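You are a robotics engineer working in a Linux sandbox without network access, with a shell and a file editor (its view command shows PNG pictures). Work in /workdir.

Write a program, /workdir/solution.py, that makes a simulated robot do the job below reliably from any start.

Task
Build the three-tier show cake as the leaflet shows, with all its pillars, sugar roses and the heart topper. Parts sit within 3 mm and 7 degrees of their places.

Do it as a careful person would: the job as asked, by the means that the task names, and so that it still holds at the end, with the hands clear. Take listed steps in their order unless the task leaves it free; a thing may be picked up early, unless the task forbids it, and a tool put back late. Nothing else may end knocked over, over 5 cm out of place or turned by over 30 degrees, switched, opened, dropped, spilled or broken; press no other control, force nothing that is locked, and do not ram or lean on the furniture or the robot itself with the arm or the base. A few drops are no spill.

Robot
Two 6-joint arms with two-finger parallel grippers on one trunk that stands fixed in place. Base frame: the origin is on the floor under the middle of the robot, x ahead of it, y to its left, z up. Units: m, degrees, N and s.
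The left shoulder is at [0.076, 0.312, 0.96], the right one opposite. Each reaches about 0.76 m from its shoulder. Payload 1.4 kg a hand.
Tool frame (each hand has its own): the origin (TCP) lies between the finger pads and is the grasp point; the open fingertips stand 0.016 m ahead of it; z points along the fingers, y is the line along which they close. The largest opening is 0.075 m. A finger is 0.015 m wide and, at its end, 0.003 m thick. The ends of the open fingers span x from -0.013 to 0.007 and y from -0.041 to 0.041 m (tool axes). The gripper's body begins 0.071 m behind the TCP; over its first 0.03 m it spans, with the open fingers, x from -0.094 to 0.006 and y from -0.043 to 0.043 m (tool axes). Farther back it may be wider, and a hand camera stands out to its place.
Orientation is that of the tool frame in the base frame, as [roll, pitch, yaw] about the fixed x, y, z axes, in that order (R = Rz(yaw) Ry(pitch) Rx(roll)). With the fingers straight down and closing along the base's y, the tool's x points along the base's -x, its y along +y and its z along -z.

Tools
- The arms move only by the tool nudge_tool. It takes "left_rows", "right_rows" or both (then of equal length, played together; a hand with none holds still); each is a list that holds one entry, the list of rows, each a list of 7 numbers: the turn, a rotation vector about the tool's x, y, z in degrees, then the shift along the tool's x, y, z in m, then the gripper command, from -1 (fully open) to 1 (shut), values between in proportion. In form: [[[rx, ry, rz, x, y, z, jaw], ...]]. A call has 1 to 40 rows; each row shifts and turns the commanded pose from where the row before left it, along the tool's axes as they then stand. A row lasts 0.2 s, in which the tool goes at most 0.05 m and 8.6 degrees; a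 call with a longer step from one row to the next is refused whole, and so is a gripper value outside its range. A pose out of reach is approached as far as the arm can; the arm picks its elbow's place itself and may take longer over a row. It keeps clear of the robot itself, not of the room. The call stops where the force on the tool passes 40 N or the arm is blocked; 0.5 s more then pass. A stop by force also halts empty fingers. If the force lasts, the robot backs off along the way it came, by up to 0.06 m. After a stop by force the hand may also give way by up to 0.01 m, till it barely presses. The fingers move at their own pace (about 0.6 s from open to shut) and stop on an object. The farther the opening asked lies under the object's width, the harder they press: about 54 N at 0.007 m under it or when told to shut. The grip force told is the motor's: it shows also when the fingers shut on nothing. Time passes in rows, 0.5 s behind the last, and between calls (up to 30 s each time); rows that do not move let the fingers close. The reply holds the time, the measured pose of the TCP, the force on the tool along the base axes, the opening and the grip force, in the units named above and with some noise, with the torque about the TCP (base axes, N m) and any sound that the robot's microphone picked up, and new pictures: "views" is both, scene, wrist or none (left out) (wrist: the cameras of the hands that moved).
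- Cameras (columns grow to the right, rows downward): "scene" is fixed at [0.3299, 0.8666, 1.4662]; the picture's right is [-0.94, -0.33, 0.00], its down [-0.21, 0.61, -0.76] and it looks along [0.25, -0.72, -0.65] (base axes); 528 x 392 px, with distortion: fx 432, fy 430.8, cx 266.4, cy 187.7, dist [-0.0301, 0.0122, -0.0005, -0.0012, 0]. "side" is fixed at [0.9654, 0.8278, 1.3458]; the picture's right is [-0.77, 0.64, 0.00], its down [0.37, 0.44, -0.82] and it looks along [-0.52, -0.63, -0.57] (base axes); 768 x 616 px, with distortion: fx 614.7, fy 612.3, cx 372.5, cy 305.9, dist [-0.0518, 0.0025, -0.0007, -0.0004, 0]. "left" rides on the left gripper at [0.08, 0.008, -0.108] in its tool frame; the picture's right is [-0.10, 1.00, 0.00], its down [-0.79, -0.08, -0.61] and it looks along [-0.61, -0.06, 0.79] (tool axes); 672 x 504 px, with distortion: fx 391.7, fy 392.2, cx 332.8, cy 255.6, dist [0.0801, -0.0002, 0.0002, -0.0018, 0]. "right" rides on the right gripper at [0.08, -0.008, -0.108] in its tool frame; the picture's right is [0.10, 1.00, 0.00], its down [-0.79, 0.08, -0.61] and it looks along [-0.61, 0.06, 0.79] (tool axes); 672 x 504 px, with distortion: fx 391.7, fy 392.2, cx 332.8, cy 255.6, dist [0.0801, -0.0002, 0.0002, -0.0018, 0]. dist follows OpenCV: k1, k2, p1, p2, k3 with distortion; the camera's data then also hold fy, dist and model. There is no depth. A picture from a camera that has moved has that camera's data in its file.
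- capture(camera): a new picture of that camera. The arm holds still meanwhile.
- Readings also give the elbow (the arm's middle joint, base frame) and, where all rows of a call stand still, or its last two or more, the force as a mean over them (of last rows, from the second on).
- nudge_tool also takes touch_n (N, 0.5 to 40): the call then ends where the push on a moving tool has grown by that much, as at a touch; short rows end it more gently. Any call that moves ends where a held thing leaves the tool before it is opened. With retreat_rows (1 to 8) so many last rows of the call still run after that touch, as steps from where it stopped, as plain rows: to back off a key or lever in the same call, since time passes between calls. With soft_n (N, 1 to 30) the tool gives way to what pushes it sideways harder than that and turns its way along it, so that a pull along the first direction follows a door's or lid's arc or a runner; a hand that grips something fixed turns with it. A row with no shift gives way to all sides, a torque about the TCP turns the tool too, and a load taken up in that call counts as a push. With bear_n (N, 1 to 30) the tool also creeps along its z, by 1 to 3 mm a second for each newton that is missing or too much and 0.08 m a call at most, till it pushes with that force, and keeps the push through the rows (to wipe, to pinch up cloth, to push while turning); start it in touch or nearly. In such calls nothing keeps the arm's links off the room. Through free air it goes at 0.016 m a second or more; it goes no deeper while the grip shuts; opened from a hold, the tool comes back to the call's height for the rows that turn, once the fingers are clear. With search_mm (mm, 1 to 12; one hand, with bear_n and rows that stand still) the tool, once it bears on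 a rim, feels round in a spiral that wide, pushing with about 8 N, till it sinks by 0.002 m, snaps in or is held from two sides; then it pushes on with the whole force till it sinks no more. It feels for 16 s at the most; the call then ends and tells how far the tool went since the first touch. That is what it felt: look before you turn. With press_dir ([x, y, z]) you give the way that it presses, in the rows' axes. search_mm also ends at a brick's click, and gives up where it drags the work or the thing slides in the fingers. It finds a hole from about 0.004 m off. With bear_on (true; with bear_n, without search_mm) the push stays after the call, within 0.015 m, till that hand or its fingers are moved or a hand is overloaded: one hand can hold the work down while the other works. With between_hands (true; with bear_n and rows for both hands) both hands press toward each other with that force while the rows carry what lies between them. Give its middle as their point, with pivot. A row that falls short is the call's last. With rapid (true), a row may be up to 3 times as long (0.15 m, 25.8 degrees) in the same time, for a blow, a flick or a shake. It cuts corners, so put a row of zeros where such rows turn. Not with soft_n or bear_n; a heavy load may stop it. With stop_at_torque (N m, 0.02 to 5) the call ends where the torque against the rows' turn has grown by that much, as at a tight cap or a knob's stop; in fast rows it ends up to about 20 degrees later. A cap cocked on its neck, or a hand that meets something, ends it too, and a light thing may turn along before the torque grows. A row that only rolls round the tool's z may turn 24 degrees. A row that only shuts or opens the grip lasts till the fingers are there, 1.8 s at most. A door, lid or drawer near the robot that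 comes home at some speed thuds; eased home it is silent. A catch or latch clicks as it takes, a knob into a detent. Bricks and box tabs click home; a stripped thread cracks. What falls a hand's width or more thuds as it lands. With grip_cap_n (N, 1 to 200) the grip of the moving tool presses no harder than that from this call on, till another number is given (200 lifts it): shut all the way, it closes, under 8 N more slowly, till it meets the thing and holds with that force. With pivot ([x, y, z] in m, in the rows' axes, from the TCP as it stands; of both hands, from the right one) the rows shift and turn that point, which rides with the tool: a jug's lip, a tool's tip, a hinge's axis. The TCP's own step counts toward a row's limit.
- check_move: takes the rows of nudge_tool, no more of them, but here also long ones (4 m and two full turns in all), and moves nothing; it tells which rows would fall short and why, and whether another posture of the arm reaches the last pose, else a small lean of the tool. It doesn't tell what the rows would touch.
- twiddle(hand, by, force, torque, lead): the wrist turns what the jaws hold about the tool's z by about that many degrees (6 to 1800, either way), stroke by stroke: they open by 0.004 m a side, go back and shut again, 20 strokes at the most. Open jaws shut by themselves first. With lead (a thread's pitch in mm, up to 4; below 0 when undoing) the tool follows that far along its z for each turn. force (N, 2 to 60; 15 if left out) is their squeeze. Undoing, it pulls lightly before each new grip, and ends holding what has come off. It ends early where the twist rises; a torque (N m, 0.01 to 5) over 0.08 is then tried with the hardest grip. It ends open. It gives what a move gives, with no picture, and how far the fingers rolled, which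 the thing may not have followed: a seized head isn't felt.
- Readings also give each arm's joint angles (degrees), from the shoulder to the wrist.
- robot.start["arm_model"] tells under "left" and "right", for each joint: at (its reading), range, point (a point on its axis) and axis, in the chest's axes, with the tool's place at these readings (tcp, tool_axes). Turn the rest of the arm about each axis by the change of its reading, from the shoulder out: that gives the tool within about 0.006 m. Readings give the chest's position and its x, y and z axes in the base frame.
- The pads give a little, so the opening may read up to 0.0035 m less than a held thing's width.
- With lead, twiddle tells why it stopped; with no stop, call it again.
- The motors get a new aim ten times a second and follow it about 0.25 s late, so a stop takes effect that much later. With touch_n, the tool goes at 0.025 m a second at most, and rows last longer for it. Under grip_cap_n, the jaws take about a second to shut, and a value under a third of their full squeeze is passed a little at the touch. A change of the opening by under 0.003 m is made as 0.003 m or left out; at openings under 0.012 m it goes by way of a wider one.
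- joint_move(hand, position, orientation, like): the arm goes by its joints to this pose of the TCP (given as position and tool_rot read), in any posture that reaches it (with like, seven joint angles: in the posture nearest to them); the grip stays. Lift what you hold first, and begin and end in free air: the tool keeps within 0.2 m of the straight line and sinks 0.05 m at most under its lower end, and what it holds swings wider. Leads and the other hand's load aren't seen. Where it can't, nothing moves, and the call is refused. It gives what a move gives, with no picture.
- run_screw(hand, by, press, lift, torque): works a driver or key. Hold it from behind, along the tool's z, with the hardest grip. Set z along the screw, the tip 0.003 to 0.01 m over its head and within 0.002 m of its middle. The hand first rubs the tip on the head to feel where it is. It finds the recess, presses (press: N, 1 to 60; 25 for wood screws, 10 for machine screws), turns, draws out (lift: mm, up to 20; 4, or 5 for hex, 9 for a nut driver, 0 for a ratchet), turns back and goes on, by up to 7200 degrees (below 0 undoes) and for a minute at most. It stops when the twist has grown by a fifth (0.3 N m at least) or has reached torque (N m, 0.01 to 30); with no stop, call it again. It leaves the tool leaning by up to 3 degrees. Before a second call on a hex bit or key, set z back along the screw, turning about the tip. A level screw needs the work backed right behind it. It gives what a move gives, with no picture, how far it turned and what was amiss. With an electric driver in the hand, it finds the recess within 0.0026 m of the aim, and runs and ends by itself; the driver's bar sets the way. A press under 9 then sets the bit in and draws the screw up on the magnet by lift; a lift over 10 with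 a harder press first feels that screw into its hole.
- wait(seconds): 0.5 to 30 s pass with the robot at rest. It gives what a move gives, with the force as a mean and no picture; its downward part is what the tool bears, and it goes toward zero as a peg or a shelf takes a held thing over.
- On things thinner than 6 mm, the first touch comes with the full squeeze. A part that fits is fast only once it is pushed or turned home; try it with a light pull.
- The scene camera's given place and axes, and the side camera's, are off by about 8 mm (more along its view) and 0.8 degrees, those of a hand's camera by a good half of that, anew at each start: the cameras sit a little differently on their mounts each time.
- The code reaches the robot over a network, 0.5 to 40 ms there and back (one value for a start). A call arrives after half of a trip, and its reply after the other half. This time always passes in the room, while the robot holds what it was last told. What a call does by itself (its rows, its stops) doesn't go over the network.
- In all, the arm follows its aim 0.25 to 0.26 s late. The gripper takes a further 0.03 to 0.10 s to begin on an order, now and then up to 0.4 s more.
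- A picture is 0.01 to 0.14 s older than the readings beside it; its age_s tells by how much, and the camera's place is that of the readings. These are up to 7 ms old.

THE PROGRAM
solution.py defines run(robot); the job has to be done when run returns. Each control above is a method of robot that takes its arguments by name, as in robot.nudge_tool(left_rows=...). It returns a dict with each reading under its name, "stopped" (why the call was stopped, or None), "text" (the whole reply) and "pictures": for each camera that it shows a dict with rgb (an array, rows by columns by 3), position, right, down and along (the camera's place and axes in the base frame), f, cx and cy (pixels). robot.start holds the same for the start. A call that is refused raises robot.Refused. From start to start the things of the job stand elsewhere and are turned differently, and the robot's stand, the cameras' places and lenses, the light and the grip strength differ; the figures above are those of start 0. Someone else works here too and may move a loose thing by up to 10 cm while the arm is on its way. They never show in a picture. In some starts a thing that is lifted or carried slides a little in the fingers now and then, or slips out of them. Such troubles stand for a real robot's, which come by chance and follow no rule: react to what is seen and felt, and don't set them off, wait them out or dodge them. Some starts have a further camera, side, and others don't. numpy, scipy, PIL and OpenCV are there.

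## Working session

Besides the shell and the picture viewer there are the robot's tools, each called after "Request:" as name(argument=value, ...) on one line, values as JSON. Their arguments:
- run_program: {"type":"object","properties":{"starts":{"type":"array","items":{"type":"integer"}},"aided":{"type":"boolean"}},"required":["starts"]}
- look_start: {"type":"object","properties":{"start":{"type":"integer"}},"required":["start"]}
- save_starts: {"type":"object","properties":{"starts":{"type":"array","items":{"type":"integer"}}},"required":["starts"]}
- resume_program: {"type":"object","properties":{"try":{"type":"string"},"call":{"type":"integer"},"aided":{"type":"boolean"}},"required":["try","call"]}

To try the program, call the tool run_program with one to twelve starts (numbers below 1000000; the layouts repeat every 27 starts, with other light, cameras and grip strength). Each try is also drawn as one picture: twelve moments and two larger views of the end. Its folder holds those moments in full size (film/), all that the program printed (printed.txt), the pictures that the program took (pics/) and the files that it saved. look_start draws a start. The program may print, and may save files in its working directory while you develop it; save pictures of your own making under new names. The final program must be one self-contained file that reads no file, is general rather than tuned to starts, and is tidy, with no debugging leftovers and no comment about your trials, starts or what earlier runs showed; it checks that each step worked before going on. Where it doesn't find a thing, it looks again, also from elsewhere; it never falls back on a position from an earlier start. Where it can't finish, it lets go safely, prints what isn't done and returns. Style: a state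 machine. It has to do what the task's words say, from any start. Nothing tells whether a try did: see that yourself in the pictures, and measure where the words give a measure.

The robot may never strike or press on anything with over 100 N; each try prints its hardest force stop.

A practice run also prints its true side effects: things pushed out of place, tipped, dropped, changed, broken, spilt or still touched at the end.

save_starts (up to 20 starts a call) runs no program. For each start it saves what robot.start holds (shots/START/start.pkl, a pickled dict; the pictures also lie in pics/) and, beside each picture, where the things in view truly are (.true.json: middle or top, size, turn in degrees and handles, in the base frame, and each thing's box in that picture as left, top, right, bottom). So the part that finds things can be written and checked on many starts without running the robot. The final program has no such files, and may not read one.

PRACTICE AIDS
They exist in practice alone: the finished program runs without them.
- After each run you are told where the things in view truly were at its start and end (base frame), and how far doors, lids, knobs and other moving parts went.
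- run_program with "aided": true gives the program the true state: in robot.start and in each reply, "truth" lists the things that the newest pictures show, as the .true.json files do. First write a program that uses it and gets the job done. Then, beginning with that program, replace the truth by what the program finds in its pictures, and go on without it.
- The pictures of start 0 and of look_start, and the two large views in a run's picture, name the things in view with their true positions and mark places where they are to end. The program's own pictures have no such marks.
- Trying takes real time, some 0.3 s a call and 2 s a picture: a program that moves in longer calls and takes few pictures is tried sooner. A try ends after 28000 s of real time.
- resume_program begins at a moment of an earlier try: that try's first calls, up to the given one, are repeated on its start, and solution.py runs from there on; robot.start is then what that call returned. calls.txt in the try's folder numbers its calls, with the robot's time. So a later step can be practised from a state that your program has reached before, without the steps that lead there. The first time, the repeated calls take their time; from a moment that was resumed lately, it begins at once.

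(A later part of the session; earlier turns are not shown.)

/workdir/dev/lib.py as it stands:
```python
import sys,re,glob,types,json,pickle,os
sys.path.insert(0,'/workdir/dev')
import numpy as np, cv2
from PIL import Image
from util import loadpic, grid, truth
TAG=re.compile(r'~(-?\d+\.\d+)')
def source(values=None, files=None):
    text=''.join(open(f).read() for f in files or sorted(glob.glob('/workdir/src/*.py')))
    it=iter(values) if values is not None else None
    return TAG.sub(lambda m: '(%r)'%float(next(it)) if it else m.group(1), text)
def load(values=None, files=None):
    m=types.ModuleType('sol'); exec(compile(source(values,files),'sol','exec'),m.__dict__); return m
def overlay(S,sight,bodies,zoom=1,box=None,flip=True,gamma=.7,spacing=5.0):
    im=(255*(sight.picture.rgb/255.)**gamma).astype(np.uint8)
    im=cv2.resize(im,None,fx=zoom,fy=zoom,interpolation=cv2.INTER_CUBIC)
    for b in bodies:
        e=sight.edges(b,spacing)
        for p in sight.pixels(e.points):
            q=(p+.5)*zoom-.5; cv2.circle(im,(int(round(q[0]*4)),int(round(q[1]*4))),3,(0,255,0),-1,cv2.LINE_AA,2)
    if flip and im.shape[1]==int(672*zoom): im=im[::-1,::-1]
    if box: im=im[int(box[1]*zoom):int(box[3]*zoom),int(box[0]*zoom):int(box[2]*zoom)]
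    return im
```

```bash
cd /workdir && cat src/70_plan* src/80_bench*
```

```text
# ---------------------------------------------------------------- planning

def fixture(*boxes):
    return Solid(None, np.eye(4), Shape([], [Hull.box(*spans) for spans in boxes]))


TABLE_TOP = fixture(((400, 1500), (-1000, 1000), (0, TABLE / MM)))
TRUNK = fixture(((-150, 150), (-450, 450), (0, 865)), ((-100, 60), (-60, 60), (0, 1600)))
BOUNDS = fixture(((800, 1500), (-1000, 1000), (0, 1600)), ((-300, 1500), (680, 1000), (0, 1600)),
                 ((-300, 1500), (-1000, -680), (0, 1600)))
ROOM = [TABLE_TOP, TRUNK, BOUNDS]


def clearance(hand, angles, gap, obstacles, margin=0.0):
    """For each posture the arm's least clearance, as a multiple of the wanted one (3 at the most)."""
    centres, radii, needs = hand.balls(np.atleast_2d(angles), gap)
    ratio = np.full(centres.shape[:2], 3.0)
    for solid in obstacles:
        local = apply(inverse(solid.pose), centres)
        wanted = np.maximum(needs, margin) + 8 * solid.halo
        for hull in solid.shape.hulls:
            rows, balls = np.nonzero(length(local - hull.middle) < hull.radius + radii + 3 * wanted)
            room = hull.distance(local[rows, balls]) - radii[balls]
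            ratio[rows, balls] = np.minimum(ratio[rows, balls], room / wanted[balls])
    return ratio.min(1)


def strain(hand, poses, gap, obstacles, margin=0.0, least_leeway=5.0):
    """What it costs the arm to stand at each pose: much near a joint's end or an obstacle."""
    angles = hand.solve(poses.reshape(-1, 4, 4))
    leeway = hand.chain.leeway(angles)
    cost, within = np.full(len(angles), np.inf), leeway > least_leeway
    if within.any():
        room = clearance(hand, angles[within], gap, obstacles, margin)
        cost[within] = (np.where(room > 0.5, np.maximum(1.6 - room, 0) ** 2 * 4, np.inf)
                        + 3 * np.maximum(1 - leeway[within] / 30, 0) ** 2)
    return cost.reshape(poses.shape[:-2])


def handling_cost(hand, part, pose, grips, cost, obstacles):
    """Adds what it costs to come to each grip of a part at this pose with open fingers, and to lift it."""
    grasps, across = pose @ grips, -pose[1, 3] * np.sign(hand.chain.points[0, 1])
    cost, approach = cost + 100 * max(across, 0) ** 2, part.approach(grasps)
    stages = ((grasps, part.opening), (approach, part.opening), (moved(grasps, part.lift * UP), part.width),
              (moved(grasps, (approach - grasps)[..., :3, 3] / 2), part.opening))
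    for poses, gap in stages:
        possible = np.isfinite(cost)
        cost[possible] += strain(hand, poses[possible], gap, obstacles, least_leeway=part.least_leeway) / 2
    return cost


def by_turn(taking, setting):
    """Costs of a transfer for each turn of the part on its new seat, each kind of grip and each side."""
    return np.array([taking + np.roll(setting, -turns, 1) for turns in range(len(AZIMUTHS))])


class Transfer:
    """The cheapest way for a hand to take a part and set it on a seat; `onward` prices each turn that it may have there."""

    def __init__(self, hand, part, seat, taking, setting, onward):
        total = by_turn(taking, setting) + onward[:, None, None]
        turns, style, side = np.unravel_index(np.argmin(total), total.shape)
        self.hand, self.part, self.seat = hand, part, seat
        self.cost, self.grip, self.yaw = total[turns, style, side], part.grips()[0][style, side], AZIMUTHS[turns]
        self.hold, self.onward = part.holds()[style, side], onward

    def rest(self, height=0.0):
        """The part's pose on the seat, or at a height over it."""
        return self.seat.pose @ frame(about_z(self.yaw), height * UP)

    def carried(self, height):
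        """The tool's pose with the held part at a height over the seat."""
        return self.rest(height) @ inverse(self.part.value)

    def adapt(self, obstacles):
        """Picks the turn on the seat anew, for the way that the part truly sits in the hand; tells whether one fits."""
        holds = frame(about_z(AZIMUTHS)) @ inverse(self.part.value)
        change = np.abs(wrap(AZIMUTHS - self.yaw))
        cost = handling_cost(self.hand, self.part, self.seat.pose, holds, self.onward + (change > 0) + change / 90, obstacles)
        if np.isfinite(cost.min()):
            self.yaw = AZIMUTHS[np.argmin(cost)]
        return np.isfinite(cost.min())


def plan_transfer(hands, part, seat, spare_seats, obstacles):
    """The first leg of the cheapest way to the seat: straight there, or to a spare seat for a new grip."""
    grips, grip_cost = part.grips()
    free = np.where(np.isfinite(grip_cost), 0, np.inf)
    fitting = np.where(AZIMUTHS % (360 / part.symmetry) == 0, 0, np.inf)
    taking = {hand: handling_cost(hand, part, part.pose, grips, grip_cost, obstacles) for hand in hands}
    setting = {hand: handling_cost(hand, part, seat.pose, part.holds(), free, obstacles) for hand in hands}
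    plans = [Transfer(hand, part, seat, taking[hand], setting[hand], fitting) for hand in hands]
    if min(plan.cost for plan in plans) > 8:
        rest = {hand: (by_turn(grip_cost, setting[hand]) + fitting[:, None, None]).min(0) for hand in hands}
        for spare in spare_seats:
            there = {hand: handling_cost(hand, part, spare.pose, grips, free, obstacles) for hand in hands}
            onward = np.min([by_turn(rest[hand], there[hand]).min((1, 2)) for hand in hands], 0) + 8
            plans += [Transfer(hand, part, spare, taking[hand], there[hand], onward) for hand in hands]
    return min(plans, key=lambda plan: plan.cost)


def plan_views(hand, targets, elevations, distance, obstacles, blockers, other_eye=None):
    """Postures from which the hand's camera sees the targets, across the line of sight of `other_eye`; the best first."""
    aim = targets.mean(0)
    azimuth, elevation, scale, side, dip = combinations(range(-120, 121, 10), elevations, (0.85, 1, 1.2, 1.45),
                                                        (-18, 0, 18), (17, 27))
    rotation = tool_rotation(azimuth + side, 90 - elevation - dip)
    eyes = aim - (distance * scale)[:, None] * tool_rotation(azimuth, 90 - elevation)[:, :, 2]
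    poses = frame(rotation, eyes - rotate(rotation, hand.camera.value[:3, 3]))
    cost = (strain(hand, poses, OPEN, obstacles, 15 * MM) + 6 * np.log(scale) ** 2 + (side / 30) ** 2
            + np.abs(elevation - elevations[0]) / 20)
    cost += (azimuth / 40) ** 2 if other_eye is None else 4 * (unit(eyes - aim) @ unit(other_eye - aim)) ** 2
    angles = hand.solve(poses)
    cost += 0.5 * np.nan_to_num(length(angles - hand.angles))
    order = [i for i in np.argsort(cost)[:200] if np.isfinite(cost[i])]
    for i in order:
        cost[i] += 8 * hidden(eyes[i], targets, blockers).mean()
    chosen = []
    for i in sorted(order, key=lambda i: cost[i]):
        if all(length(angles[i] - posture) > 0.35 for posture in chosen):
            chosen.append(angles[i])
    return chosen[:4]


def plan_route(hand, goal, obstacles):
    """Postures to pass through on the way to the goal, clear of the obstacles; or None."""
    margin, gap = 18 * MM, max(hand.gap, hand.opening)
    if hand.chain.leeway(goal) < 1 or clearance(hand, goal, gap, obstacles)[0] < 0.4:
        return None
    ends = hand.pose_at(np.array([hand.angles, goal]))
    end_room = 0.85 * clearance(hand, np.array([hand.angles, goal]), gap, obstacles, margin) - 0.1
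    poses = blend(*ends, np.array([0, 0.5, 1]))
    inward = unit((hand.chain.points[0] - poses[:, :3, 3]) * (1, 1, 0))
    vias = [moved(poses, back * inward + rise * UP) for back in (0, 0.06, 0.14) for rise in (0, 0.04, 0.1, 0.18)]
    vias = np.r_[hand.solve(np.concatenate(vias)), [hand.home, (hand.home + goal) / 2, (hand.home + hand.angles) / 2]]
    vias = np.r_[vias, vias + np.random.default_rng(0).normal(0, 15 * DEG, vias.shape)]
    vias = vias[hand.chain.leeway(vias) > 4]
    nodes = np.r_[[hand.angles, goal], vias[clearance(hand, vias, gap, obstacles, margin) > 0.6]]

    def passable(first, last):
        angles = np.linspace(first, last, int(np.abs(last - first).max() / (1.5 * DEG)) + 2)
        tools = hand.pose_at(angles)
        if isinstance(hand.load, Tier) and (tools @ hand.load.value)[:, 2, 2].min() < np.cos(15 * DEG):
            return False
        wanted = (end_room + length(tools[:, None, :3, 3] - ends[:, :3, 3]) / (80 * MM)).min(1)
        return (clearance(hand, angles, gap, obstacles, margin) >= np.minimum(wanted, 1)).all()

    weights, checked = length(nodes[:, None] - nodes) + 0.15, set()
    for _ in range(300):
        previous = dijkstra(weights, indices=1, return_predecessors=True)[1]
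        route = [0]
        while route[-1] > 1 or route == [0]:
            route.append(previous[route[-1]])
        if route[-1] < 0:
            return None
        for leg in zip(route, route[1:]):
            if leg not in checked and not passable(*nodes[list(leg)]):
                weights[leg] = weights[leg[::-1]] = np.inf
                break
            checked.add(leg)
        else:
            return list(nodes[route[1:]])
    return None


# ---------------------------------------------------------------- the bench

class Bench:
    """The things on the table as far as the pictures have shown them, and the hands that look at them."""
    GOOD, FAIR = 0.7, 0.52
    STANDING = [spread((shift, shift, 0), (0, 0, angle)) for shift, angle in ((0.4, 0.3), (5, 4), (50, 10))]
    UNKNOWN = [spread((130, 130, 0), (0, 0, 10))]
    HELD = [spread((0.3, 0.1, 0.3), (0.5, 0.8, 0.4)), spread((3, 0.5, 3), (4, 7, 2)), spread((8, 1, 8), (8, 20, 6))]
    SURVEY = [(0.55, 0.1), (0.55, -0.08), (0.53, 0.36), (0.53, -0.33), (0.66, 0.33), (0.66, -0.33), (0.45, 0.2), (0.45, -0.2)]
    FARTHEST, EASY_REACH = 0.655, 0.63
    UNSEEN = fixture(((400, 800), (-600, 600), (0, TABLE / MM + 110)))

    def __init__(self, robot):
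        self.belief = belief = Belief()
        self.hands = [Hand(robot, belief, side) for side in ('left', 'right')]
        self.large = Body(belief, 'large tier', None, offset(z=TABLE), ON_TABLE, large_shape())
        self.racks = pillars, flowers = Rack(belief, 'pillar rack', BIG_HOLE), Rack(belief, 'flower rack', SMALL_HOLE)
        self.medium = Tier(belief, 'medium tier', MEDIUM_SIZE, 3.0, LONG_PILLAR_SPOTS, SHORT_PILLAR_SPOTS)
        self.small = Tier(belief, 'small tier', SMALL_SIZE, 1.6, SHORT_PILLAR_SPOTS, [])
        self.risers = [Solid(tier, offset(z=-RISER_HEIGHT * MM), riser_shape()) for tier in (self.medium, self.small)]
        loose = [Pillar(belief, *kind) for kind in [('long pillar', LONG_PILLAR), ('short pillar', SHORT_PILLAR)] * 3]
        loose += [Heart(belief, kind) if kind == 'heart' else Rose(belief, kind)
                  for kind in ('red', 'pink', 'pink', 'yellow', 'heart', 'pink')]
        for part, seat in zip(loose, pillars.seats + flowers.seats):
            part.rest_on(seat, 0.0)
            part.rack = seat.parent
        self.parts = loose + [self.medium, self.small]
        self.latest = {}
        self.missing = [self.large, *self.racks, self.medium, self.small]
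        for hand in self.hands:
            fingers = hand.solids()[:2]
            Sight(Picture(robot.start['pictures'][hand.side]), hand.camera, fingers).fit(fingers)

    @property
    def things(self):
        return [self.large, *self.racks, *self.parts]

    @property
    def solids(self):
        return [solid for solid in self.things + self.risers if not any(map(solid.rides_on, self.missing))]

    def lose(self, thing):
        if thing not in self.missing:
            self.missing.append(thing)

    def spare_seats(self, part):
        """The holes that a part may go to in the rack that it came from."""
        return [seat for seat in part.rack.seats if seat.part in (None, part)] if part.rack else []

    def take(self, part, hand, grip, hold):
        for riser in self.risers:
            if riser.parent is part:
                riser.parent, riser.value = None, riser.pose
        part.ride_in(hand, grip, hold)
        for rack in self.racks:
            rack.show_empty_holes()

    def set_down(self, part, hand, seat):
        hand.load = None
        part.rest_on(seat, yaw_of(inverse(seat.pose) @ part.pose))
        for rack in self.racks:
            rack.show_empty_holes()

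    def sits_home(self, part, hand):
        """Whether the hand's latest picture shows a part down on its seat, even if it is free to be elsewhere."""
        start, seated = self.belief.snapshot(), part.value
        part.loosen(spread((1, 1, 4), (3, 3, 0)))
        share = self.latest[hand].fit([part])
        place = inverse(seated) @ part.value
        self.belief.restore(start)
        return share > self.FAIR and length(place[:3, 3]) < 3 * MM and lean_of(place) < 7

    def other(self, hand):
        return self.hands[hand is self.hands[0]]

    def obstacles(self, *but):
        return ROOM + [self.UNSEEN] * bool(self.missing) + [solid for solid in self.things + self.risers if solid not in but]

    def reach_any(self, hand, goals):
        """Takes an arm to the first of some postures that it has a way to; the other arm makes way if it has to."""
        other = self.other(hand)
        for goal in goals:
            route = plan_route(hand, goal, self.obstacles(hand.load) + other.solids())
            if route is None and not other.load and length(other.angles - other.home) > 0.1 and goal is not hand.home:
                return self.reach_any(other, [other.home]) and self.reach_any(hand, goals)
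            if route is not None:
                hand.follow(route)
                return True
        return False

    def travel(self, hand, goal):
        if not self.reach_any(hand, [goal]):
            raise Trouble(f'the {hand.side} arm finds no clear way')

    def view(self, hand, targets, elevations, distance, keep_clear=(), blockers=(), other_eye=None):
        """Takes the hand's camera to where it sees the targets; tells whether it got to such a place."""
        busy = self.other(hand).solids() if self.other(hand).load else []
        hand.opening = OPEN
        return self.reach_any(hand, plan_views(hand, targets, elevations, distance, self.obstacles() + busy + list(keep_clear),
                                               self.solids + list(blockers), other_eye))

    def way_nearer(self):
        """The shortest clear shift that brings the cake within easy reach, or the one that comes closest."""
        x, y = combinations(range(-120, 1, 5), range(-60, 61, 10)) * MM
        shifts, rim = np.c_[x, y, 0 * x], np.c_[ring_of(BOARD_RADIUS, range(0, 360, 10)), np.full(36, 34 * MM)]
        paths = apply(self.large.pose, rim) + shifts[:, None, None] * np.linspace(0, 1, 6)[:, None, None]
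        room = np.min([hull.distance(apply(inverse(solid.pose), paths)).min(2)
                       for solid in (*self.racks, self.medium, self.small) for hull in solid.shape.hulls], 0)
        clear = room.min(1) >= min(room[0, 0] - MM, 8 * MM)
        excess = np.maximum(self.large.pose[0, 3] + x - self.EASY_REACH, 0)
        return shifts[np.argmin(np.where(clear, length(shifts) + 5 * excess, np.inf))]

    def sight(self, hand):
        picture = hand.picture()
        self.latest[hand] = Sight(picture, hand.camera, self.solids + hand.solids()[:3] + self.other(hand).solids())
        return self.latest[hand]

    def track(self, sight, thing, doubts, enough=GOOD, toll=0.09):
        """Fits a thing with all that it carries, giving it more and more play; tells whether it was made out."""
        family = [thing] + [part for part in self.parts if part.rides_on(thing) and part is not thing]
        start = best = self.belief.snapshot()
        best_share = self.FAIR
        for rung, doubt in enumerate(doubts):
            self.belief.restore(start)
            thing.loosen(doubt)
            if doubt[5] > 8 * DEG and thing in (self.large, self.medium, self.small):
                sight.fit([thing], round_only=True)
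                self.find_turn(sight, family)
            share = sight.fit(family)
            if share - toll * rung > best_share:
                best, best_share = self.belief.snapshot(), share - toll * rung
            if share > enough or not share:
                break
        self.belief.restore(best)
        return best is not start

    def track_held(self, sight, part):
        return self.track(sight, part, self.HELD, 0.66, 0.12)

    def find_turn(self, sight, family):
        """Turns a cake about its axis to where its holes, its pegs and the parts on it fit best."""
        cake, start, turns = family[0], family[0].value, np.arange(-60, 60, 2.5)
        support = []
        for degrees in turns:
            cake.value = start @ frame(about_z(degrees))
            support.append(sight.support(family))
        cake.value = start @ frame(about_z(turns[np.argmax(np.array(support) - 0.002 * np.abs(turns))]))

    def survey(self, spots):
        """Looks down at places on the table, and again at what was only glimpsed, until nothing is missing."""
        spots = list(spots)
        for _ in range(len(spots) + 6):
            if not self.missing or not spots:
                return
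            x, y = spots.pop(0)
            hand = self.hands[int(y < 0)]
            hand = self.other(hand) if hand.load else hand
            if not self.view(hand, np.array([[x, y, TABLE + 0.03]]), (55, 45, 65), 0.4):
                continue
            sight = self.sight(hand)
            for thing in self.things:
                if not thing.parent and thing not in self.missing and self.in_view(sight, thing) > 0.5:
                    self.track(sight, thing, self.STANDING)
            for thing in list(self.missing):
                glimpse = self.discover(sight, thing, (x, y))
                if glimpse is not None and all(length(glimpse - spot) > 0.06 for spot in [(x, y), *spots]):
                    spots.append(glimpse)

    @staticmethod
    def in_view(sight, thing):
        """Which share of a thing's outline lies in the picture and clear of the arms."""
        points = sight.outline(thing, 7.0).points
        arms = [solid for solid in sight.solids if solid.halo]
        return np.mean(sight.picture.holds(sight.pixels(points)) & ~hidden(sight.eye, points, arms))

    def discover(self, sight, thing, spot):
        """Searches a picture for a missing thing; tells its place if too little of it shows to be sure."""
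        start = self.belief.snapshot()
        thing.attach(None, frame(thing.value[:3, :3], (*spot, thing.value[2, 3])), ON_TABLE)
        family = [solid for solid in self.things if solid.rides_on(thing)]
        sight.solids += family
        glimpse = thing.pose[:2, 3] if self.track(sight, thing, self.UNKNOWN) else None
        if (glimpse is not None and self.in_view(sight, thing) > 0.55
                and np.mean([sight.shares.get(body, 0) > self.FAIR for body in family]) > 0.7):
            self.missing.remove(thing)
            return None
        del sight.solids[-len(family):]
        self.belief.restore(start)
        return glimpse
```

```bash
cd /workdir && cat src/90_build*; cat dev/wrap.py; cat dev/mock.py; cat dev/rep.py
```

```text
# ---------------------------------------------------------------- the job

class Builder:
    """The state machine: each state does one step, checks it and names the next state."""
    MOST_TROUBLES = 6
    PROBES = [(0, 0, 0)] * 2 + [(*spot, 0) for spot in ring_of(2.2 * MM, (90, 270, 0, 180))]

    def __init__(self, robot):
        self.bench = bench = Bench(robot)
        steps = (('red rose', bench.large, [CENTRE], LARGE_HEIGHT),
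                 ('pink rose', bench.large, ROSE_SPOTS, LARGE_HEIGHT),
                 ('long pillar', bench.large, LONG_PILLAR_SPOTS, LARGE_HEIGHT),
                 ('medium tier', bench.large, [CENTRE], LARGE_HEIGHT + LONG_PILLAR),
                 ('yellow rose', bench.medium, [CENTRE], MEDIUM_HEIGHT),
                 ('short pillar', bench.medium, SHORT_PILLAR_SPOTS, MEDIUM_HEIGHT),
                 ('small tier', bench.medium, [CENTRE], MEDIUM_HEIGHT + SHORT_PILLAR),
                 ('heart', bench.small, [CENTRE], SMALL_HEIGHT))
        self.seats = [Seat(name, support, spot, height) for name, support, spots, height in steps for spot in spots]
        self.plan = self.post = self.taken_at = None
        self.misses = self.troubles = 0
        self.among_parts = False

    def run(self):
        state = self.survey
        while state:
            try:
                state = state()
            except Trouble as trouble:
                print(trouble)
                self.troubles += 1
                state = self.recover if self.troubles < self.MOST_TROUBLES else self.give_up
        undone = [seat.name for seat in self.seats if not seat.part]
        print('not done: ' + ', '.join(undone) if undone else 'the cake is built')

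    @property
    def hand(self):
        return self.plan.hand

    @property
    def watcher(self):
        return self.bench.other(self.plan.hand)

    @property
    def part(self):
        return self.plan.part

    @property
    def holding(self):
        return any(hand.load for hand in self.bench.hands)

    @property
    def watching(self):
        """Whether the other hand stands at a post that suits the plan."""
        return (self.post is not None and length(self.watcher.angles - self.post[0]) < 0.05
                and np.less(apart(self.plan.rest(), self.post[1]), (15 * MM, 12)).all())

    @property
    def eyes(self):
        return [self.watcher, self.hand] if self.watching else [self.hand]

    def look(self, thing, *hands):
        """Fits what a thing stands on, and the held part, to a picture of each hand; tells how far the thing has moved."""
        bench, base, expected, found = self.bench, thing.base, thing.pose, False
        for hand in hands:
            sight = bench.sight(hand)
            found |= bench.track(sight, base, bench.STANDING)
            if self.holding:
                bench.track_held(sight, self.part)
        if not found:
            bench.lose(base)
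            raise Trouble(f'the {base.name} is not where it was')
        return apart(expected, thing.pose)[0]

    def watch(self):
        """The other hand's camera takes up a view of the seat from the side."""
        hand, part, plan = self.hand, self.part, self.plan
        seated = plan.carried(0.0) if hand.load else plan.rest() @ plan.hold
        poses = [moved(seated, (part.peg + part.hover) * UP), seated, part.approach(seated)]
        if not hand.load:
            poses += [part.pose @ plan.grip, part.approach(part.pose @ plan.grip)]
        future = [hand.solids(hand.posture(pose)) for pose in poses]
        heights, elevations, distance = part.side_view
        targets = np.concatenate([apply(plan.rest(part.peg + height * MM), part.peg_tips) for height in heights])
        posted = self.bench.view(self.watcher, targets, elevations, distance, sum(future, []), future[0],
                                 (poses[0] @ hand.camera.value)[:3, 3])
        self.post = (self.watcher.angles, plan.rest()) if posted else None

    def back_off(self):
        """The open hand leaves a part the way that it came."""
        hand, grasp = self.hand, self.hand.tool.pose
        self.among_parts = False
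        for share in self.part.stages:
            hand.slide(blend(grasp, self.part.approach(grasp), share))

    # ------------------------------------------------------------ states: getting ready

    def survey(self):
        bench = self.bench
        bench.survey([thing.pose[:2, 3] for thing in bench.missing if self.plan] + bench.SURVEY)
        if bench.missing:
            raise Trouble('not found: ' + ', '.join(thing.name for thing in bench.missing))
        return self.carry if self.holding else self.choose

    def choose(self):
        bench = self.bench
        seat = next((seat for seat in self.seats if not seat.part), None)
        if not seat:
            return self.finish
        plans = [plan_transfer(bench.hands, part, seat, bench.spare_seats(part), bench.obstacles(part))
                 for part in bench.parts if part.name == seat.name and part.seat not in self.seats]
        self.plan = min(plans, key=lambda plan: plan.cost)
        if not np.isfinite(self.plan.cost):
            raise Trouble(f'no hand can bring the {seat.name} to its place')
        return self.find_pegs if self.part is bench.small and not bench.small.pegs_seen else self.post_watcher

    def find_pegs(self):
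        """The small tier's turn shows only in its pegs, from nearly level with the table."""
        bench, tier = self.bench, self.part
        hand = bench.hands[int(tier.pose[1, 3] < 0)]
        ring = apply(tier.pose, np.c_[ring_of(length(np.array(tier.peg_spots[0])), range(0, 360, 20)), np.full(18, -7 * MM)])
        if not bench.view(hand, ring, (4, 2, 6, 9), 0.19):
            raise Trouble('there is no view of the pegs')
        tier.pegs_seen = bench.track(bench.sight(hand), tier, [spread((2, 2, 0), (0, 0, 30))])
        if not tier.pegs_seen:
            bench.lose(tier)
            raise Trouble('the small tier is not where it was')
        return self.choose

    def post_watcher(self):
        """The other hand goes to its post now, unless the part stands on its side of the table."""
        self.post = None
        if self.watcher.chain.points[0, 1] * self.part.pose[1, 3] > 0.02:
            return self.reach
        self.watch()
        return self.choose if self.watching and self.look(self.plan.seat, self.watcher) > 15 * MM else self.reach

    # ------------------------------------------------------------ states: moving a part

    def reach(self):
        hand, part = self.hand, self.part
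        hand.opening = part.opening
        self.bench.travel(hand, hand.posture(part.approach(part.pose @ self.plan.grip)))
        return self.choose if self.look(part, hand) > 15 * MM else self.grasp

    def grasp(self):
        hand, part, plan = self.hand, self.part, self.plan
        for share in (0.0, *part.stages):
            grasp, tolerance = part.pose @ plan.grip, 1.2 * MM if share else 2.5 * MM
            hand.settle(blend(part.approach(grasp), grasp, share), tolerance, tolerance, rounds=4)
            self.among_parts = True
            if share and self.look(part, hand) > 15 * MM:
                raise Trouble(f'the {part.name} has moved')
        hand.settle(part.pose @ plan.grip, 1.2 * MM, rounds=3)
        hand.grip(0.0, part.squeeze)
        if not part.fills(hand.gap):
            raise Trouble(f'the fingers missed the {part.name}')
        self.taken_at = part.pose, self.bench.spare_seats(part)
        self.bench.take(part, hand, plan.grip, plan.hold)
        return self.lift

    def lift(self):
        hand, part = self.hand, self.part
        hand.burden = part.weight
        start = moved(hand.tool.pose, (self.taken_at[0] - part.pose)[2, 3] * UP)
        hand.slide(moved(start, 0.5 * part.peg * UP), 8 * MM)
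        hand.settle(moved(start, part.lift * UP), 4 * MM, 5 * MM, 8 * MM, rounds=3)
        if not (part.fills(hand.gap) and self.bench.track_held(self.bench.sight(hand), part)):
            raise Trouble(f'the {part.name} is not to be seen in the hand')
        self.misses = 0
        return self.carry

    def carry(self):
        hand, part, plan = self.hand, self.part, self.plan
        plan.adapt(self.bench.obstacles(part))
        self.bench.travel(hand, hand.posture(plan.carried(part.lift)))
        if not self.watching:
            self.watch()
        return self.align

    def align(self):
        hand, part, plan = self.hand, self.part, self.plan
        height = part.peg + part.hover
        for attempt in range(7):
            if self.look(plan.seat, *self.eyes) > 15 * MM:
                return self.carry
            miss = apply(part.pose, part.peg_tips) - apply(plan.rest(height), part.peg_tips)
            allowed = part.tolerance * max(1, attempt / 3)
            if length(miss[:, :2]).max() < allowed and abs(miss[:, 2].mean()) < 3 * allowed:
                return self.insert
            hand.settle(plan.carried(height), 0.7 * allowed, 1.5 * allowed, rounds=4)
        raise Trouble(f'the {part.name} does not come to rest over its place')

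    def insert(self):
        hand, part, plan = self.hand, self.part, self.plan
        probe = self.PROBES[self.misses]
        hand.settle(moved(plan.carried(part.peg + part.hover / 2), probe), 0.6 * part.tolerance, part.hover / 3, rounds=4)
        for height, aside in ((part.peg - 6 * MM, probe), (part.peg / 3, 0), (-1.5 * MM, 0)):
            for _ in range(3):
                hand.slide(moved(plan.carried(height), aside), 4 * MM)
                above = (part.pose - plan.rest(height))[2, 3]
                if above < 2.5 * MM:
                    break
            if above > 3.5 * MM:
                return self.aim_again
        self.look(plan.seat, self.eyes[0])
        if (part.pose - plan.rest())[2, 3] > 5 * MM:
            return self.aim_again
        far = plan.seat.parent is self.bench.large and self.bench.large.pose[0, 3] > self.bench.FARTHEST
        return self.pull if far and not isinstance(part, Tier) else self.release

    def aim_again(self):
        """The peg stands on something: see where, then lift it off."""
        hand, part, plan = self.hand, self.part, self.plan
        self.misses += 1
        if self.misses == len(self.PROBES):
            raise Trouble(f'the {part.name} does not go in')
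        part.loosen(spread((1.5, 0.5, 1.5), (2, 3, 1)))
        hand.tool.loosen(hand.SLACK)
        self.look(plan.seat, *self.eyes)
        hand.slide(moved(hand.tool.pose, (plan.rest(part.peg + part.hover) - part.pose)[2, 3] * UP), 4 * MM)
        return self.align

    def pull(self):
        """The cake stands too far off for its upper parts: draw it nearer by the part that has just gone in."""
        bench, hand, plan = self.bench, self.hand, self.plan
        shift = bench.way_nearer()
        bench.travel(self.watcher, self.watcher.home)
        start = plan.carried(-1.5 * MM)
        for share in np.linspace(0, 1, int(length(shift) / (25 * MM)) + 2)[1:]:
            before = self.part.pose
            hand.slide(moved(start, share * shift), 4 * MM)
            bench.large.value = moved(bench.large.value, (self.part.pose - before)[:3, 3] * (1, 1, 0))
            bench.large.loosen(bench.STANDING[1])
            self.look(plan.seat, hand)
        hand.slide(plan.carried(-1.5 * MM), 4 * MM)
        self.watch()
        return self.release

    def release(self):
        hand, part, plan = self.hand, self.part, self.plan
        grasp, hand.burden = hand.tool.pose, 0.0
        if part.weight:
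            hand.slide(grasp)
        hand.grip(part.opening)
        self.bench.set_down(part, hand, plan.seat)
        hand.settle(grasp, 1 * MM, 1.5 * MM, rounds=3)
        self.back_off()
        return self.check

    def check(self):
        """Sees from both sides whether the part sits on its seat."""
        part = self.part
        for camera in self.eyes:
            self.look(self.plan.seat, camera)
            if self.bench.sits_home(part, camera):
                self.troubles = 0
                return self.choose
        raise Trouble(f'the {part.name} does not sit on its place')

    def finish(self):
        for hand in self.bench.hands:
            self.bench.travel(hand, hand.home)

    # ------------------------------------------------------------ states: after a trouble

    def recover(self):
        for hand in self.bench.hands:
            if hand.astray:
                hand.take_new_aim()
        if self.holding:
            hand, part = self.hand, self.part
            if not part.fills(hand.gap):
                return self.give_up
            self.misses = 0
            hand.slide(moved(hand.tool.pose, (part.peg + part.hover) * UP), 8 * MM)
            part.loosen(self.bench.HELD[1])
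            self.bench.track_held(self.bench.sight(hand), part)
        elif self.among_parts:
            self.hand.grip(self.part.opening)
            self.back_off()
            self.bench.lose(self.part.base)
        return self.survey

    def give_up(self):
        return None


def run(robot):
    Builder(robot).run()


# ================================================================ development wrapper
import time as _time, pickle as _pickle, traceback as _tb, os as _os
_LOG = open('log.txt', 'w'); _T0 = _time.time(); _REC = []; _N = dict(pic=0, call=0, ov=0); _B = [None]; _TRUTH = [[]]
def _log(*a):
    print(*a, file=_LOG, flush=True)
def _r(v, k=1000, d=1):
    return np.round(np.asarray(v, float) * k, d).tolist()
class _Robot:
    def __init__(self, robot):
        self._robot, self.start, self.Refused = robot, robot.start, robot.Refused
        _REC.append(('start', {}, self._pack(robot.start)))
    def _pack(self, r):
        r = dict(r)
        r['pictures'] = {k: dict(v, rgb=cv2.imencode('.png', np.asarray(v['rgb']))[1] if k in ('left', 'right') and not _REC else None) for k, v in (r.get('pictures') or {}).items()}
        return r
    def __getattr__(self, name):
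        def call(**kw):
            r = getattr(self._robot, name)(**kw); _N['call'] += 1
            _REC.append((name, kw, self._pack(r)))
            if name == 'capture': _N['pic'] += 1
            if r.get('truth'): _TRUTH[0] = r['truth']
            if 'out of reach' in r.get('text', ''): _log('   REACH', r['text'][-200:])
            if r.get('stopped'): _log('   STOPPED', r['stopped'])
            for k in r:
                if 'sound' in k and r[k]: _log('   SOUND', r[k])
            return r
        return call
def _overlay(sight, bodies, name):
    im = (255 * (sight.picture.rgb / 255.) ** .75).astype(np.uint8)
    for b in bodies:
        for p in sight.pixels(sight.edges(b, 6.0).points):
            cv2.circle(im, (int(round(p[0] * 4)), int(round(p[1] * 4))), 3, (0, 255, 0), -1, cv2.LINE_AA, 2)
    _os.makedirs('ov', exist_ok=True)
    cv2.imwrite(name, im[::-1, ::-1, ::-1], [cv2.IMWRITE_JPEG_QUALITY, 88])
_fit0, _track0, _play0, _settle0 = Sight.fit, Bench.track, Hand.play, Hand.settle
_SH = []
def _fit(self, bodies, **kw):
    s = _fit0(self, bodies, **kw); _SH.append(('r' if kw else '') + '%.2f' % s); return s
class _Pickler(_pickle.Pickler):
    def persistent_id(self, o):
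        if isinstance(o, type) and globals().get(o.__name__) is o: return o.__name__
        if isinstance(o, _Robot): return 'robot'
        if isinstance(o, Picture): return 'picture'
        if callable(o) and not isinstance(o, type) and getattr(o, '__module__', None) == _log.__module__: return 'robot'
def _dumps(o):
    import io; f = io.BytesIO(); _Pickler(f).dump(o); return f.getvalue()
def _track(self, sight, thing, doubts, *more):
    before = _dumps((self, sight, thing, doubts, more, _B[0]))
    del _SH[:]; t = _time.time(); rel0 = inverse(sight.camera.pose) @ thing.pose
    ok = _track0(self, sight, thing, doubts, *more)
    if (len(_SH) > 1 or not ok or thing.parent) and _N['pic'] > 4:
        import gzip; _os.makedirs('snap', exist_ok=True); gzip.open(f'snap/{_N["pic"]:03d}{"h" if thing.parent else "s"}.gz', 'wb', 1).write(before)
    d, a = apart(rel0, inverse(sight.camera.pose) @ thing.pose); side = 'LR'[sight.camera is self.hands[1].camera]
    extra = ''
    if thing.parent: extra = ' inhand %s lean %.1f' % (_r(thing.value[:3, 3]), lean_of(thing.pose))
    low = [(b.name, round(float(v), 2)) for b, v in sight.shares.items() if v < .55]
    _log(f'   pic{_N["pic"]} {side} {thing.name}: {"ok" if ok else "FAIL"} {" ".join(_SH)} moved {d*1e3:.1f}mm {a:.1f}deg at {_r(thing.pose[:3,3])} yaw {yaw_of(thing.pose):.1f}{extra} {low or ""} {_time.time()-t:.1f}s')
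    sight.drawn = getattr(sight, 'drawn', []) + [b for b in self.things if b.rides_on(thing) and ok]
    _overlay(sight, sight.drawn, f'ov/{_N["pic"]:03d}.jpg')
    return ok
def _play(self, poses, **kw):
    try: _play0(self, poses, **kw)
    finally: _log(f'      c{_N["call"]} {self.side[0].upper()} rows {len(poses)} at {_r(self.tool.pose[:3,3])} lead {_r(self.command[:3,3]-self.reading[:3,3])} gap {self.gap*1e3:.1f} bias {_r(self.bias,57.3,1)[1:4]}')
def _settle(self, goal, *a, **kw):
    n = _N['call']; _settle0(self, goal, *a, **kw)
    _log(f'    settle {_N["call"]-n} calls miss {_r(goal[:3,3]-self.tool.pose[:3,3])} {apart(goal,self.tool.pose)[1]:.1f}deg')
_sits0 = Bench.sits_home
def _sits(self, part, hand):
    seated = part.value; seen = []; restore = self.belief.restore
    self.belief.restore = lambda s: (seen.append(inverse(seated) @ part.value), restore(s))
    del _SH[:]; ok = _sits0(self, part, hand); del self.belief.restore
    _log(f'   sits {part.name} {hand.side} {ok} {_SH} off {_r(seen[0][:3,3])} lean {lean_of(seen[0]):.1f}'); return ok
Bench.sits_home = _sits
Sight.fit, Bench.track, Hand.play, Hand.settle = _fit, _track, _play, _settle
def _wrap_state(name):
    f = getattr(Builder, name)
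    def g(self, *a):
        _B[0] = self; p = self.plan
        _log(f'== {name} [{_time.time()-_T0:.0f}s c{_N["call"]}]', (f'{p.part.name} {p.hand.side} tilt {np.degrees(np.arccos(-p.grip[2,2])):.0f} cost {p.cost:.1f} seat {p.seat.name}' if p and name == 'reach' else ''), *a)
        try: out = f(self, *a)
        except Trouble as e: _log('   TROUBLE', e); raise
        if p and _TRUTH[0] and name in ('lift', 'align', 'insert', 'release', 'grasp'):
            c = [t for t in _TRUTH[0] if t['name'].split()[0] == p.part.name.split()[0]]
            if c:
                t = min(c, key=lambda t: length(np.array(t['centre'][:2]) - p.part.pose[:2, 3])); _log('    truth', t['centre'], t.get('yaw'), 'tilt', t.get('tilt'), t.get('foot_top_z'))
        return out
    g.__name__ = name; setattr(Builder, name, g)
for _n in [n for n, f in vars(Builder).items() if callable(f) and not isinstance(f, staticmethod) and f.__code__.co_argcount == 1 and n not in ('__init__', 'run', 'watch', 'back_off')]:
    _wrap_state(_n)
_run0 = run
def run(robot):
    try: _run0(_Robot(robot))
    except Exception:
        _log(_tb.format_exc()); print(_tb.format_exc()[-600:])
    finally:
        _pickle.dump(_REC, open('rec.pkl', 'wb'))
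        done = sum(bool(s.part) for s in _B[0].seats) if _B[0] else 0
        _log('END', done); print(f'placed {done}/14, {_N["call"]} calls, {_N["pic"]} pictures, {_time.time()-_T0:.0f} s')
"""mock.py first last [dx dy [thing]] : kinematic mock robot, perception replaced by truth. WRAP=1 runs through the wrapper."""
import os; os.environ['OMP_NUM_THREADS']='1'; os.environ['OPENBLAS_NUM_THREADS']='1'
from scene import *
import time,traceback
from scipy.spatial.transform import Rotation as Rot
WRAP=os.environ.get('WRAP')
def trial(s,shift=None,which='large tier'):
    os.chdir('/workdir'); S=load(); T=truth(s)
    if not any(t['name'].startswith('medium') for t in T) or not any(t['name'].startswith('small d') for t in T): return None
    true={dict(large='large tier',prack='pillar rack',frack='flower rack',medium='medium tier',small='small tier').get(k):p for k,p in poses(S,T)}
    if any(k not in true for k in('large tier','pillar rack','flower rack')): return None
    if shift is not None: true[which]=S.moved(true[which],(*shift,0))
    start=pickle.load(open(f'shots/{s}/start.pkl','rb')); B=[]; msgs=[]
    class Robot:
        Refused=RuntimeError
        def __init__(r):
            r.start=start; r.ch={h:S.Chain(start,h) for h in('left','right')}
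            r.cmd={h:S.frame(Rot.from_euler('xyz',start[h+'_tool_rot'],degrees=True).as_matrix(),start[h+'_position']) for h in r.ch}
            r.q={h:r.ch[h].solve(r.cmd[h]) for h in r.ch}; r.gap={h:.075 for h in r.ch}; r.calls=0
            r.mount={h:S.inverse(r.cmd[h])@S.Picture(start['pictures'][h]).read_pose for h in r.ch}
        def reply(r,text=''):
            out=dict(stopped=None,text=text); r.calls+=1
            for h in r.ch:
                P=r.ch[h].forward(r.q[h]); out.update({h+'_position':P[:3,3],h+'_tool_rot':Rot.from_matrix(P[:3,:3]).as_euler('xyz',degrees=True),h+'_finger_gap':r.gap[h]})
            return out
        def nudge_tool(r,views=None,grip_cap_n=None,**kw):
            (key,(rows,)),=kw.items(); h=key[:-5]; hand=B[0].bench.hands[h=='right']; text=''; assert 0<len(rows)<=40
            for row in rows:
                assert S.length(np.array(row[:3]))<8.6 and S.length(np.array(row[3:6]))<.05,row
                r.cmd[h]=r.cmd[h]@S.frame(S.turn(np.radians(row[:3])),row[3:6]); q=r.ch[h].solve(r.cmd[h]); lo=r.ch[h].low-np.radians([0,0,11,0,0,0])
                if not (np.isfinite(q).all() and (q>lo).all() and (q<r.ch[h].high).all()): text='out of reach'; r.cmd[h]=r.ch[h].forward(r.q[h]); break
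                q=q-hand.sag(q); r.q[h]=np.clip(r.q[h],q-hand.FRICTION,q+hand.FRICTION)
            want=(1-rows[-1][6])/2*.075; r.gap[h]=want if want>.001 else B[0].part.width-.002
            if hand.load and B[0].plan.seat.parent is B[0].bench.large and B[0].now=='pull': true['large tier']=S.moved(true['large tier'],(hand.pose_at(r.q[h])@hand.load.value-true['large tier']@B[0].plan.seat.value)[:3,3]*(1,1,0))
            return r.reply(text)
        def joint_move(r,hand,position,orientation,like):
            r.cmd[hand]=S.frame(Rot.from_euler('xyz',orientation,degrees=True).as_matrix(),position); return r.reply()
        def capture(r,camera):
            P=r.ch[camera].forward(r.q[camera])@r.mount[camera]
            return dict(pictures={camera:dict(start['pictures'][camera],position=P[:3,3],right=P[:3,0],down=P[:3,1],along=P[:3,2])})
    def track(self,sight,thing,doubts,*a):
        if thing.parent: return True
        old=thing.value; thing.value=true[thing.name].copy(); sight.shares={b:1. for b in self.things}
        if S.length(old[:2,3]-thing.value[:2,3])<.3 and sum(len(sight.edges(b).points) for b in self.things if b.rides_on(thing))>12: return True
        thing.value=old; return False
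    S.Bench.track=track; S.Sight.fit=lambda self,b,**k:1.0
    init=S.Builder.__init__
    def new_init(self,robot): B.append(self); init(self,robot)
    S.Builder.__init__=new_init
    for n in('pull','release'):
        def g(self,f=getattr(S.Builder,n),n=n): self.now=n; msgs.append('pull') if n=='pull' else 0; return f(self)
        setattr(S.Builder,n,g)
    S.Builder.now=''; S.print=lambda *a,**k:print(*a,**k) if k else msgs.append(f'[{sum(bool(x.part) for x in B[0].seats)}] '+' '.join(map(str,a))[-300:])
    if WRAP:
        os.makedirs('tmp/mock',exist_ok=True); os.chdir('tmp/mock'); exec(open('/workdir/dev/wrap.py').read(),S.__dict__)
    r=Robot(); t=time.time()
    try: S.run(r)
    except Exception: msgs.append(' '.join(traceback.format_exc().split('\n')[-4:]))
    return f'{s} {np.round(true[which][:2,3],3)} {r.calls} calls {time.time()-t:.0f}s: '+'; '.join(msgs)
if __name__=='__main__':
    for s in range(int(sys.argv[1]),int(sys.argv[2])):
        a=(np.array(sys.argv[3:5],float),*sys.argv[5:]) if len(sys.argv)>3 else ()
        print(trial(s,*a) or (s+27<40 and trial(s+27,*a)),flush=True)
import sys,re,glob,collections,numpy as np
for d in sorted(glob.glob('/workdir/runs/%03d_start*'%int(sys.argv[1]))):
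    L=open(d+'/log.txt').read().split('\n'); part=''; ev=[]; rounds=0; C=collections.Counter(); state=''; pics=0; off=[]; lo=[]
    for l in L:
        m=re.match(r'== (\w+) \[.*?c(\d+)\] ?(.*)',l)
        if m:
            if state=='align' and pics>=10: ev.append(f'{part}:align{pics//2}')
            state=m.group(1); pics=0; c=m.group(2)
            if state=='reach': part=''.join(w[0] for w in m.group(3).split()[:3]).replace('htl','hL').replace('htr','hR')
            if state in('aim_again','pull','recover','give_up','search','put_back'): ev.append(f'{part}:{state}@{c}')
        if re.match(r'\s+pic',l):
            n=int(re.match(r'\s+pic(\d+)',l).group(1)); mv=float(re.search(r'moved ([\d.]+)',l).group(1)); an=float(re.search(r'mm ([\d.]+)deg',l).group(1))
            if 'inhand' not in l and state=='align': pics+=1
            if state!='survey' and 'FAIL' in l: C['failH' if 'inhand' in l else 'failS']+=1
            if 'inhand' in l and 'ok' in l and (mv>4.5 or an>7): ev.append(f'{part}:slid{mv:.0f}/{an:.0f}°p{n}')
            if 'inhand' not in l and state!='survey' and mv>12: ev.append(f'{part}:moved{mv:.0f}p{n}')
            if 'inhand' not in l and state!='survey' and 'ok' in l: lo.append(float(l.split(' moved')[0].split()[-1].lstrip('r')))
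        if re.search('STOPPED|SOUND|REACH|TROUBLE|Error',l): ev.append(l.strip()[:90])
        m=re.search(r'sits .* (True|False) \[.(.*?).\] off (\[.*?\]) lean ([\d.]+)',l)
        if m:
            if m.group(1)=='False': ev.append(f'{part}:nosit({m.group(2)} {m.group(3)} {m.group(4)})p{n}')
            else: off.append(np.linalg.norm(eval(m.group(3))))
    print(d.split('_')[-1],L[-2],dict(C),'minshare %.2f'%min(lo or [0]),'maxoff %.1f'%max(off or [0]),'|',' '.join(ev)[:int(sys.argv[2]) if len(sys.argv)>2 else 700])
```

```bash
cd /workdir && grep -n "FAIL" runs/015_start*/log.txt | grep -v "pic[1-9] " | cut -c1-170 | head -30; cat dev/ov.py dev/tail.sh dev/snap.py dev/edit.py
```

```text
runs/015_start0/log.txt:159:   pic30 R pink rose: FAIL 0.00 moved 0.0mm 0.0deg at [654.3, 94.5, 827.2] yaw 5.9 inhand [7.5, 0.1, 20.1] lean 0.2  0.0s
runs/015_start0/log.txt:225:   pic41 L pink rose: FAIL 0.00 moved 0.0mm 0.0deg at [645.2, -40.7, 827.9] yaw -4.5 inhand [10.9, 0.0, 19.3] lean 0.1  0.0s
runs/015_start0/log.txt:287:   pic52 L pink rose: FAIL 0.00 moved 0.0mm 0.0deg at [533.5, 35.7, 827.8] yaw -4.2 inhand [7.4, 0.0, 18.4] lean 0.2  0.0s
runs/015_start0/log.txt:615:   pic112 L yellow rose: FAIL 0.00 moved 0.0mm 0.0deg at [612.8, 31.6, 956.1] yaw 10.7 inhand [10.2, 0.1, 16.8] lean 0.4  0.0s
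runs/015_start0/log.txt:678:   pic123 R short pillar: FAIL 0.00 moved 0.0mm 0.0deg at [647.0, 27.9, 954.4] yaw 10.3 inhand [21.7, 0.5, 13.8] lean 0.5  0.0s
runs/015_start0/log.txt:737:   pic134 R short pillar: FAIL 0.00 moved 0.0mm 0.0deg at [598.4, 62.5, 955.3] yaw -4.5 inhand [22.5, -0.4, 17.7] lean 0.6  0.0s
runs/015_start0/log.txt:994:   pic182 L large tier: FAIL 0.00 moved 0.0mm 0.0deg at [611.6, 30.5, 740.0] yaw -4.6  0.1s
runs/015_start1/log.txt:159:   pic31 R pink rose: FAIL 0.00 moved 0.0mm 0.0deg at [633.9, 97.6, 826.1] yaw 1.2 inhand [5.2, -0.1, 20.0] lean 0.3  0.0s
runs/015_start1/log.txt:220:   pic42 L pink rose: FAIL 0.00 moved 0.0mm 0.0deg at [636.9, -36.8, 827.5] yaw 1.2 inhand [10.3, -0.1, 19.4] lean 0.1  0.0s
runs/015_start1/log.txt:285:   pic53 L pink rose: FAIL 0.00 moved 0.0mm 0.0deg at [518.6, 28.4, 827.3] yaw 1.1 inhand [8.7, 0.0, 20.7] lean 0.2  0.0s
runs/015_start1/log.txt:616:   pic112 L yellow rose: FAIL 0.00 moved 0.0mm 0.0deg at [597.2, 29.9, 955.7] yaw 1.1 inhand [8.0, -0.1, 19.0] lean 0.5  0.0s
runs/015_start1/log.txt:998:   pic181 R large tier: FAIL 0.00 moved 0.0mm 0.0deg at [597.5, 30.5, 740.0] yaw 0.9  0.1s
runs/015_start10/log.txt:131:   pic25 L pink rose: FAIL 0.00 moved 0.0mm 0.0deg at [584.8, 103.2, 826.2] yaw -6.5 inhand [11.6, -0.0, 18.9] lean 0.1  0.0s
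runs/015_start10/log.txt:208:   pic38 L pink rose: FAIL 0.00 moved 0.0mm 0.0deg at [569.5, -31.1, 826.2] yaw -6.3 inhand [9.6, -0.4, 20.4] lean 0.2  0.0s
runs/015_start10/log.txt:286:   pic55 L pink rose: FAIL 0.00 moved 0.0mm 0.0deg at [461.0, 48.7, 826.6] yaw -6.5 inhand [10.1, -0.0, 20.1] lean 0.3  0.0s
runs/015_start10/log.txt:661:   pic122 R short pillar: FAIL 0.00 moved 0.0mm 0.0deg at [571.4, 35.9, 955.8] yaw -6.1 inhand [18.4, -0.2, 19.0] lean 0.6  0.0s
runs/015_start10/log.txt:794:   pic146 R short pillar: FAIL 0.00 moved 0.0mm 0.0deg at [517.8, 12.2, 954.5] yaw -6.2 inhand [18.5, -0.3, 20.0] lean 0.2  0.0s
runs/015_start2/log.txt:143:   pic28 L pink rose: FAIL 0.00 moved 0.0mm 0.0deg at [605.7, 97.2, 826.5] yaw 16.0 inhand [12.2, -0.0, 14.4] lean 0.3  0.0s
runs/015_start2/log.txt:219:   pic43 L pink rose: FAIL 0.00 moved 0.0mm 0.0deg at [606.5, -38.3, 826.6] yaw 0.8 inhand [11.3, -0.1, 18.1] lean 0.2  0.0s
runs/015_start2/log.txt:282:   pic54 L pink rose: FAIL 0.00 moved 0.0mm 0.0deg at [488.9, 27.1, 827.1] yaw 1.1 inhand [8.8, -0.4, 19.9] lean 0.3  0.0s
runs/015_start2/log.txt:599:   pic112 L yellow rose: FAIL 0.00 moved 0.0mm 0.0deg at [568.1, 29.3, 953.9] yaw 1.3 inhand [9.3, -0.3, 20.0] lean 0.2  0.0s
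runs/015_start2/log.txt:660:   pic123 R short pillar: FAIL 0.00 moved 0.0mm 0.0deg at [601.7, 29.6, 955.2] yaw 6.1 inhand [20.9, -0.2, 17.1] lean 0.3  0.0s
runs/015_start2/log.txt:719:   pic134 R short pillar: FAIL 0.00 moved 0.0mm 0.0deg at [550.4, 57.8, 955.1] yaw 0.9 inhand [20.5, 0.0, 20.3] lean 0.3  0.0s
runs/015_start2/log.txt:778:   pic145 R short pillar: FAIL 0.00 moved 0.0mm 0.0deg at [552.3, -1.1, 955.2] yaw 1.1 inhand [20.9, 0.3, 14.7] lean 0.2  0.0s
runs/015_start2/log.txt:966:   pic181 R large tier: FAIL 0.00 moved 0.0mm 0.0deg at [568.0, 29.3, 740.0] yaw 1.4  0.1s
runs/015_start20/log.txt:139:   pic25 L pink rose: FAIL 0.00 moved 0.0mm 0.0deg at [584.8, 96.7, 826.9] yaw -4.0 inhand [9.5, 0.1, 20.4] lean 0.1  0.0s
runs/015_start20/log.txt:200:   pic36 L pink rose: FAIL 0.00 moved 0.0mm 0.0deg at [576.7, -37.9, 826.0] yaw -3.7 inhand [8.4, -0.2, 20.9] lean 0.4  0.0s
runs/015_start20/log.txt:265:   pic47 L pink rose: FAIL 0.00 moved 0.0mm 0.0deg at [464.0, 36.6, 826.5] yaw -3.7 inhand [8.1, -0.3, 20.0] lean 0.2  0.0s
runs/015_start20/log.txt:619:   pic111 L yellow rose: FAIL 0.00 moved 0.0mm 0.0deg at [543.1, 30.0, 954.6] yaw -3.9 inhand [12.1, -0.3, 19.0] lean 0.1  0.0s
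runs/015_start20/log.txt:682:   pic122 R short pillar: FAIL 0.00 moved 0.0mm 0.0deg at [576.1, 28.9, 955.3] yaw -3.5 inhand [18.7, -0.1, 18.3] lean 0.4  0.0s
import sys,cv2,numpy as np
# ov.py run cols scale n n n ...
run,cols,scale=sys.argv[1],int(sys.argv[2]),float(sys.argv[3]); import glob
d='/workdir/runs/%03d_start%s'%(int(run.split('_')[0]),run.split('_')[1]) if not run.startswith('tmp') else '/workdir/'+run
ims=[]
for n in sys.argv[4:]:
    n,_,box=n.partition(':'); im=cv2.imread(f'{d}/ov/{int(n):03d}.jpg')
    if box: x0,y0,x1,y1=map(int,box.split(',')); im=im[y0:y1,x0:x1]
    im=cv2.resize(im,None,fx=scale,fy=scale,interpolation=cv2.INTER_AREA if scale<1 else cv2.INTER_CUBIC); cv2.putText(im,n,(4,16),0,.55,(0,255,255),2); ims.append(im)
w=max(i.shape[1] for i in ims);h=max(i.shape[0] for i in ims); cols=min(cols,len(ims))
W=np.zeros((h*((len(ims)+cols-1)//cols),w*cols,3),np.uint8)
for k,i in enumerate(ims): W[(k//cols)*h:(k//cols)*h+i.shape[0],(k%cols)*w:(k%cols)*w+i.shape[1]]=i
cv2.imwrite('/workdir/tmp/o.png',W)
#!/bin/bash
# tail.sh run(e.g. 13_1) pattern [filter] [nth last]: log from the last match of pattern on
f=/workdir/runs/$(printf %03d $((10#${1%_*})))_start${1#*_}/log.txt; n=$(grep -n "$2" $f | tail -${4:-1} | head -1 | cut -d: -f1); tail -n +$n $f | grep -v "${3:-^$}" | sed -E 's/ [0-9.]+s$//; s/^ +/ /; s/\.0([],])/\1/g; s/, /,/g' | cut -c1-165
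import os; os.environ['OMP_NUM_THREADS']='1'; os.environ['OPENBLAS_NUM_THREADS']='1'
from lib import *
import gzip,io,time
np.set_printoptions(precision=2,suppress=True,linewidth=200)
def rundir(run): return '/workdir/runs/%03d_start%s'%(int(run.split('_')[0]),run.split('_')[1])
def picture(S,run,n):
    d=rundir(run); rec=pickle.load(open(d+'/rec.pkl','rb')); caps=[r for r in rec if r[0]=='capture']; name,kw,r=caps[n-1]
    files=sorted(f for f in glob.glob(d+'/pics/*.png')+glob.glob(d+'/pics/*.jpg') if not os.path.basename(f).startswith('000'))
    assert len(files)==len(caps),(len(files),len(caps))
    return S.Picture(dict(r['pictures'][kw['camera']],rgb=np.array(Image.open(files[n-1]).convert('RGB'))))
def snap(S,run,tag):
    pic=picture(S,run,int(tag[:-1]))
    class U(pickle.Unpickler):
        def persistent_load(self,p): return pic if p=='picture' else None if p=='robot' else getattr(S,p)
    out=U(gzip.open(f'{rundir(run)}/snap/{int(tag[:-1]):03d}{tag[-1]}.gz')).load(); S.builder=out[-1]; return out[:5]
def sub(p,*pairs):
    p='/workdir/'+(p if '/' in p else 'src/'+p); s=open(p).read()
    for a,b in zip(pairs[::2],pairs[1::2]):
        assert a in s,(p,a); s=s.replace(a,b)
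    open(p,'w').write(s)
def cut(p,first,last,new):
    p='/workdir/'+(p if '/' in p else 'src/'+p); s=open(p).read(); a=s.index(first); b=s.index(last,a) if last else len(s)
    open(p,'w').write(s[:a]+new+s[b:])
```

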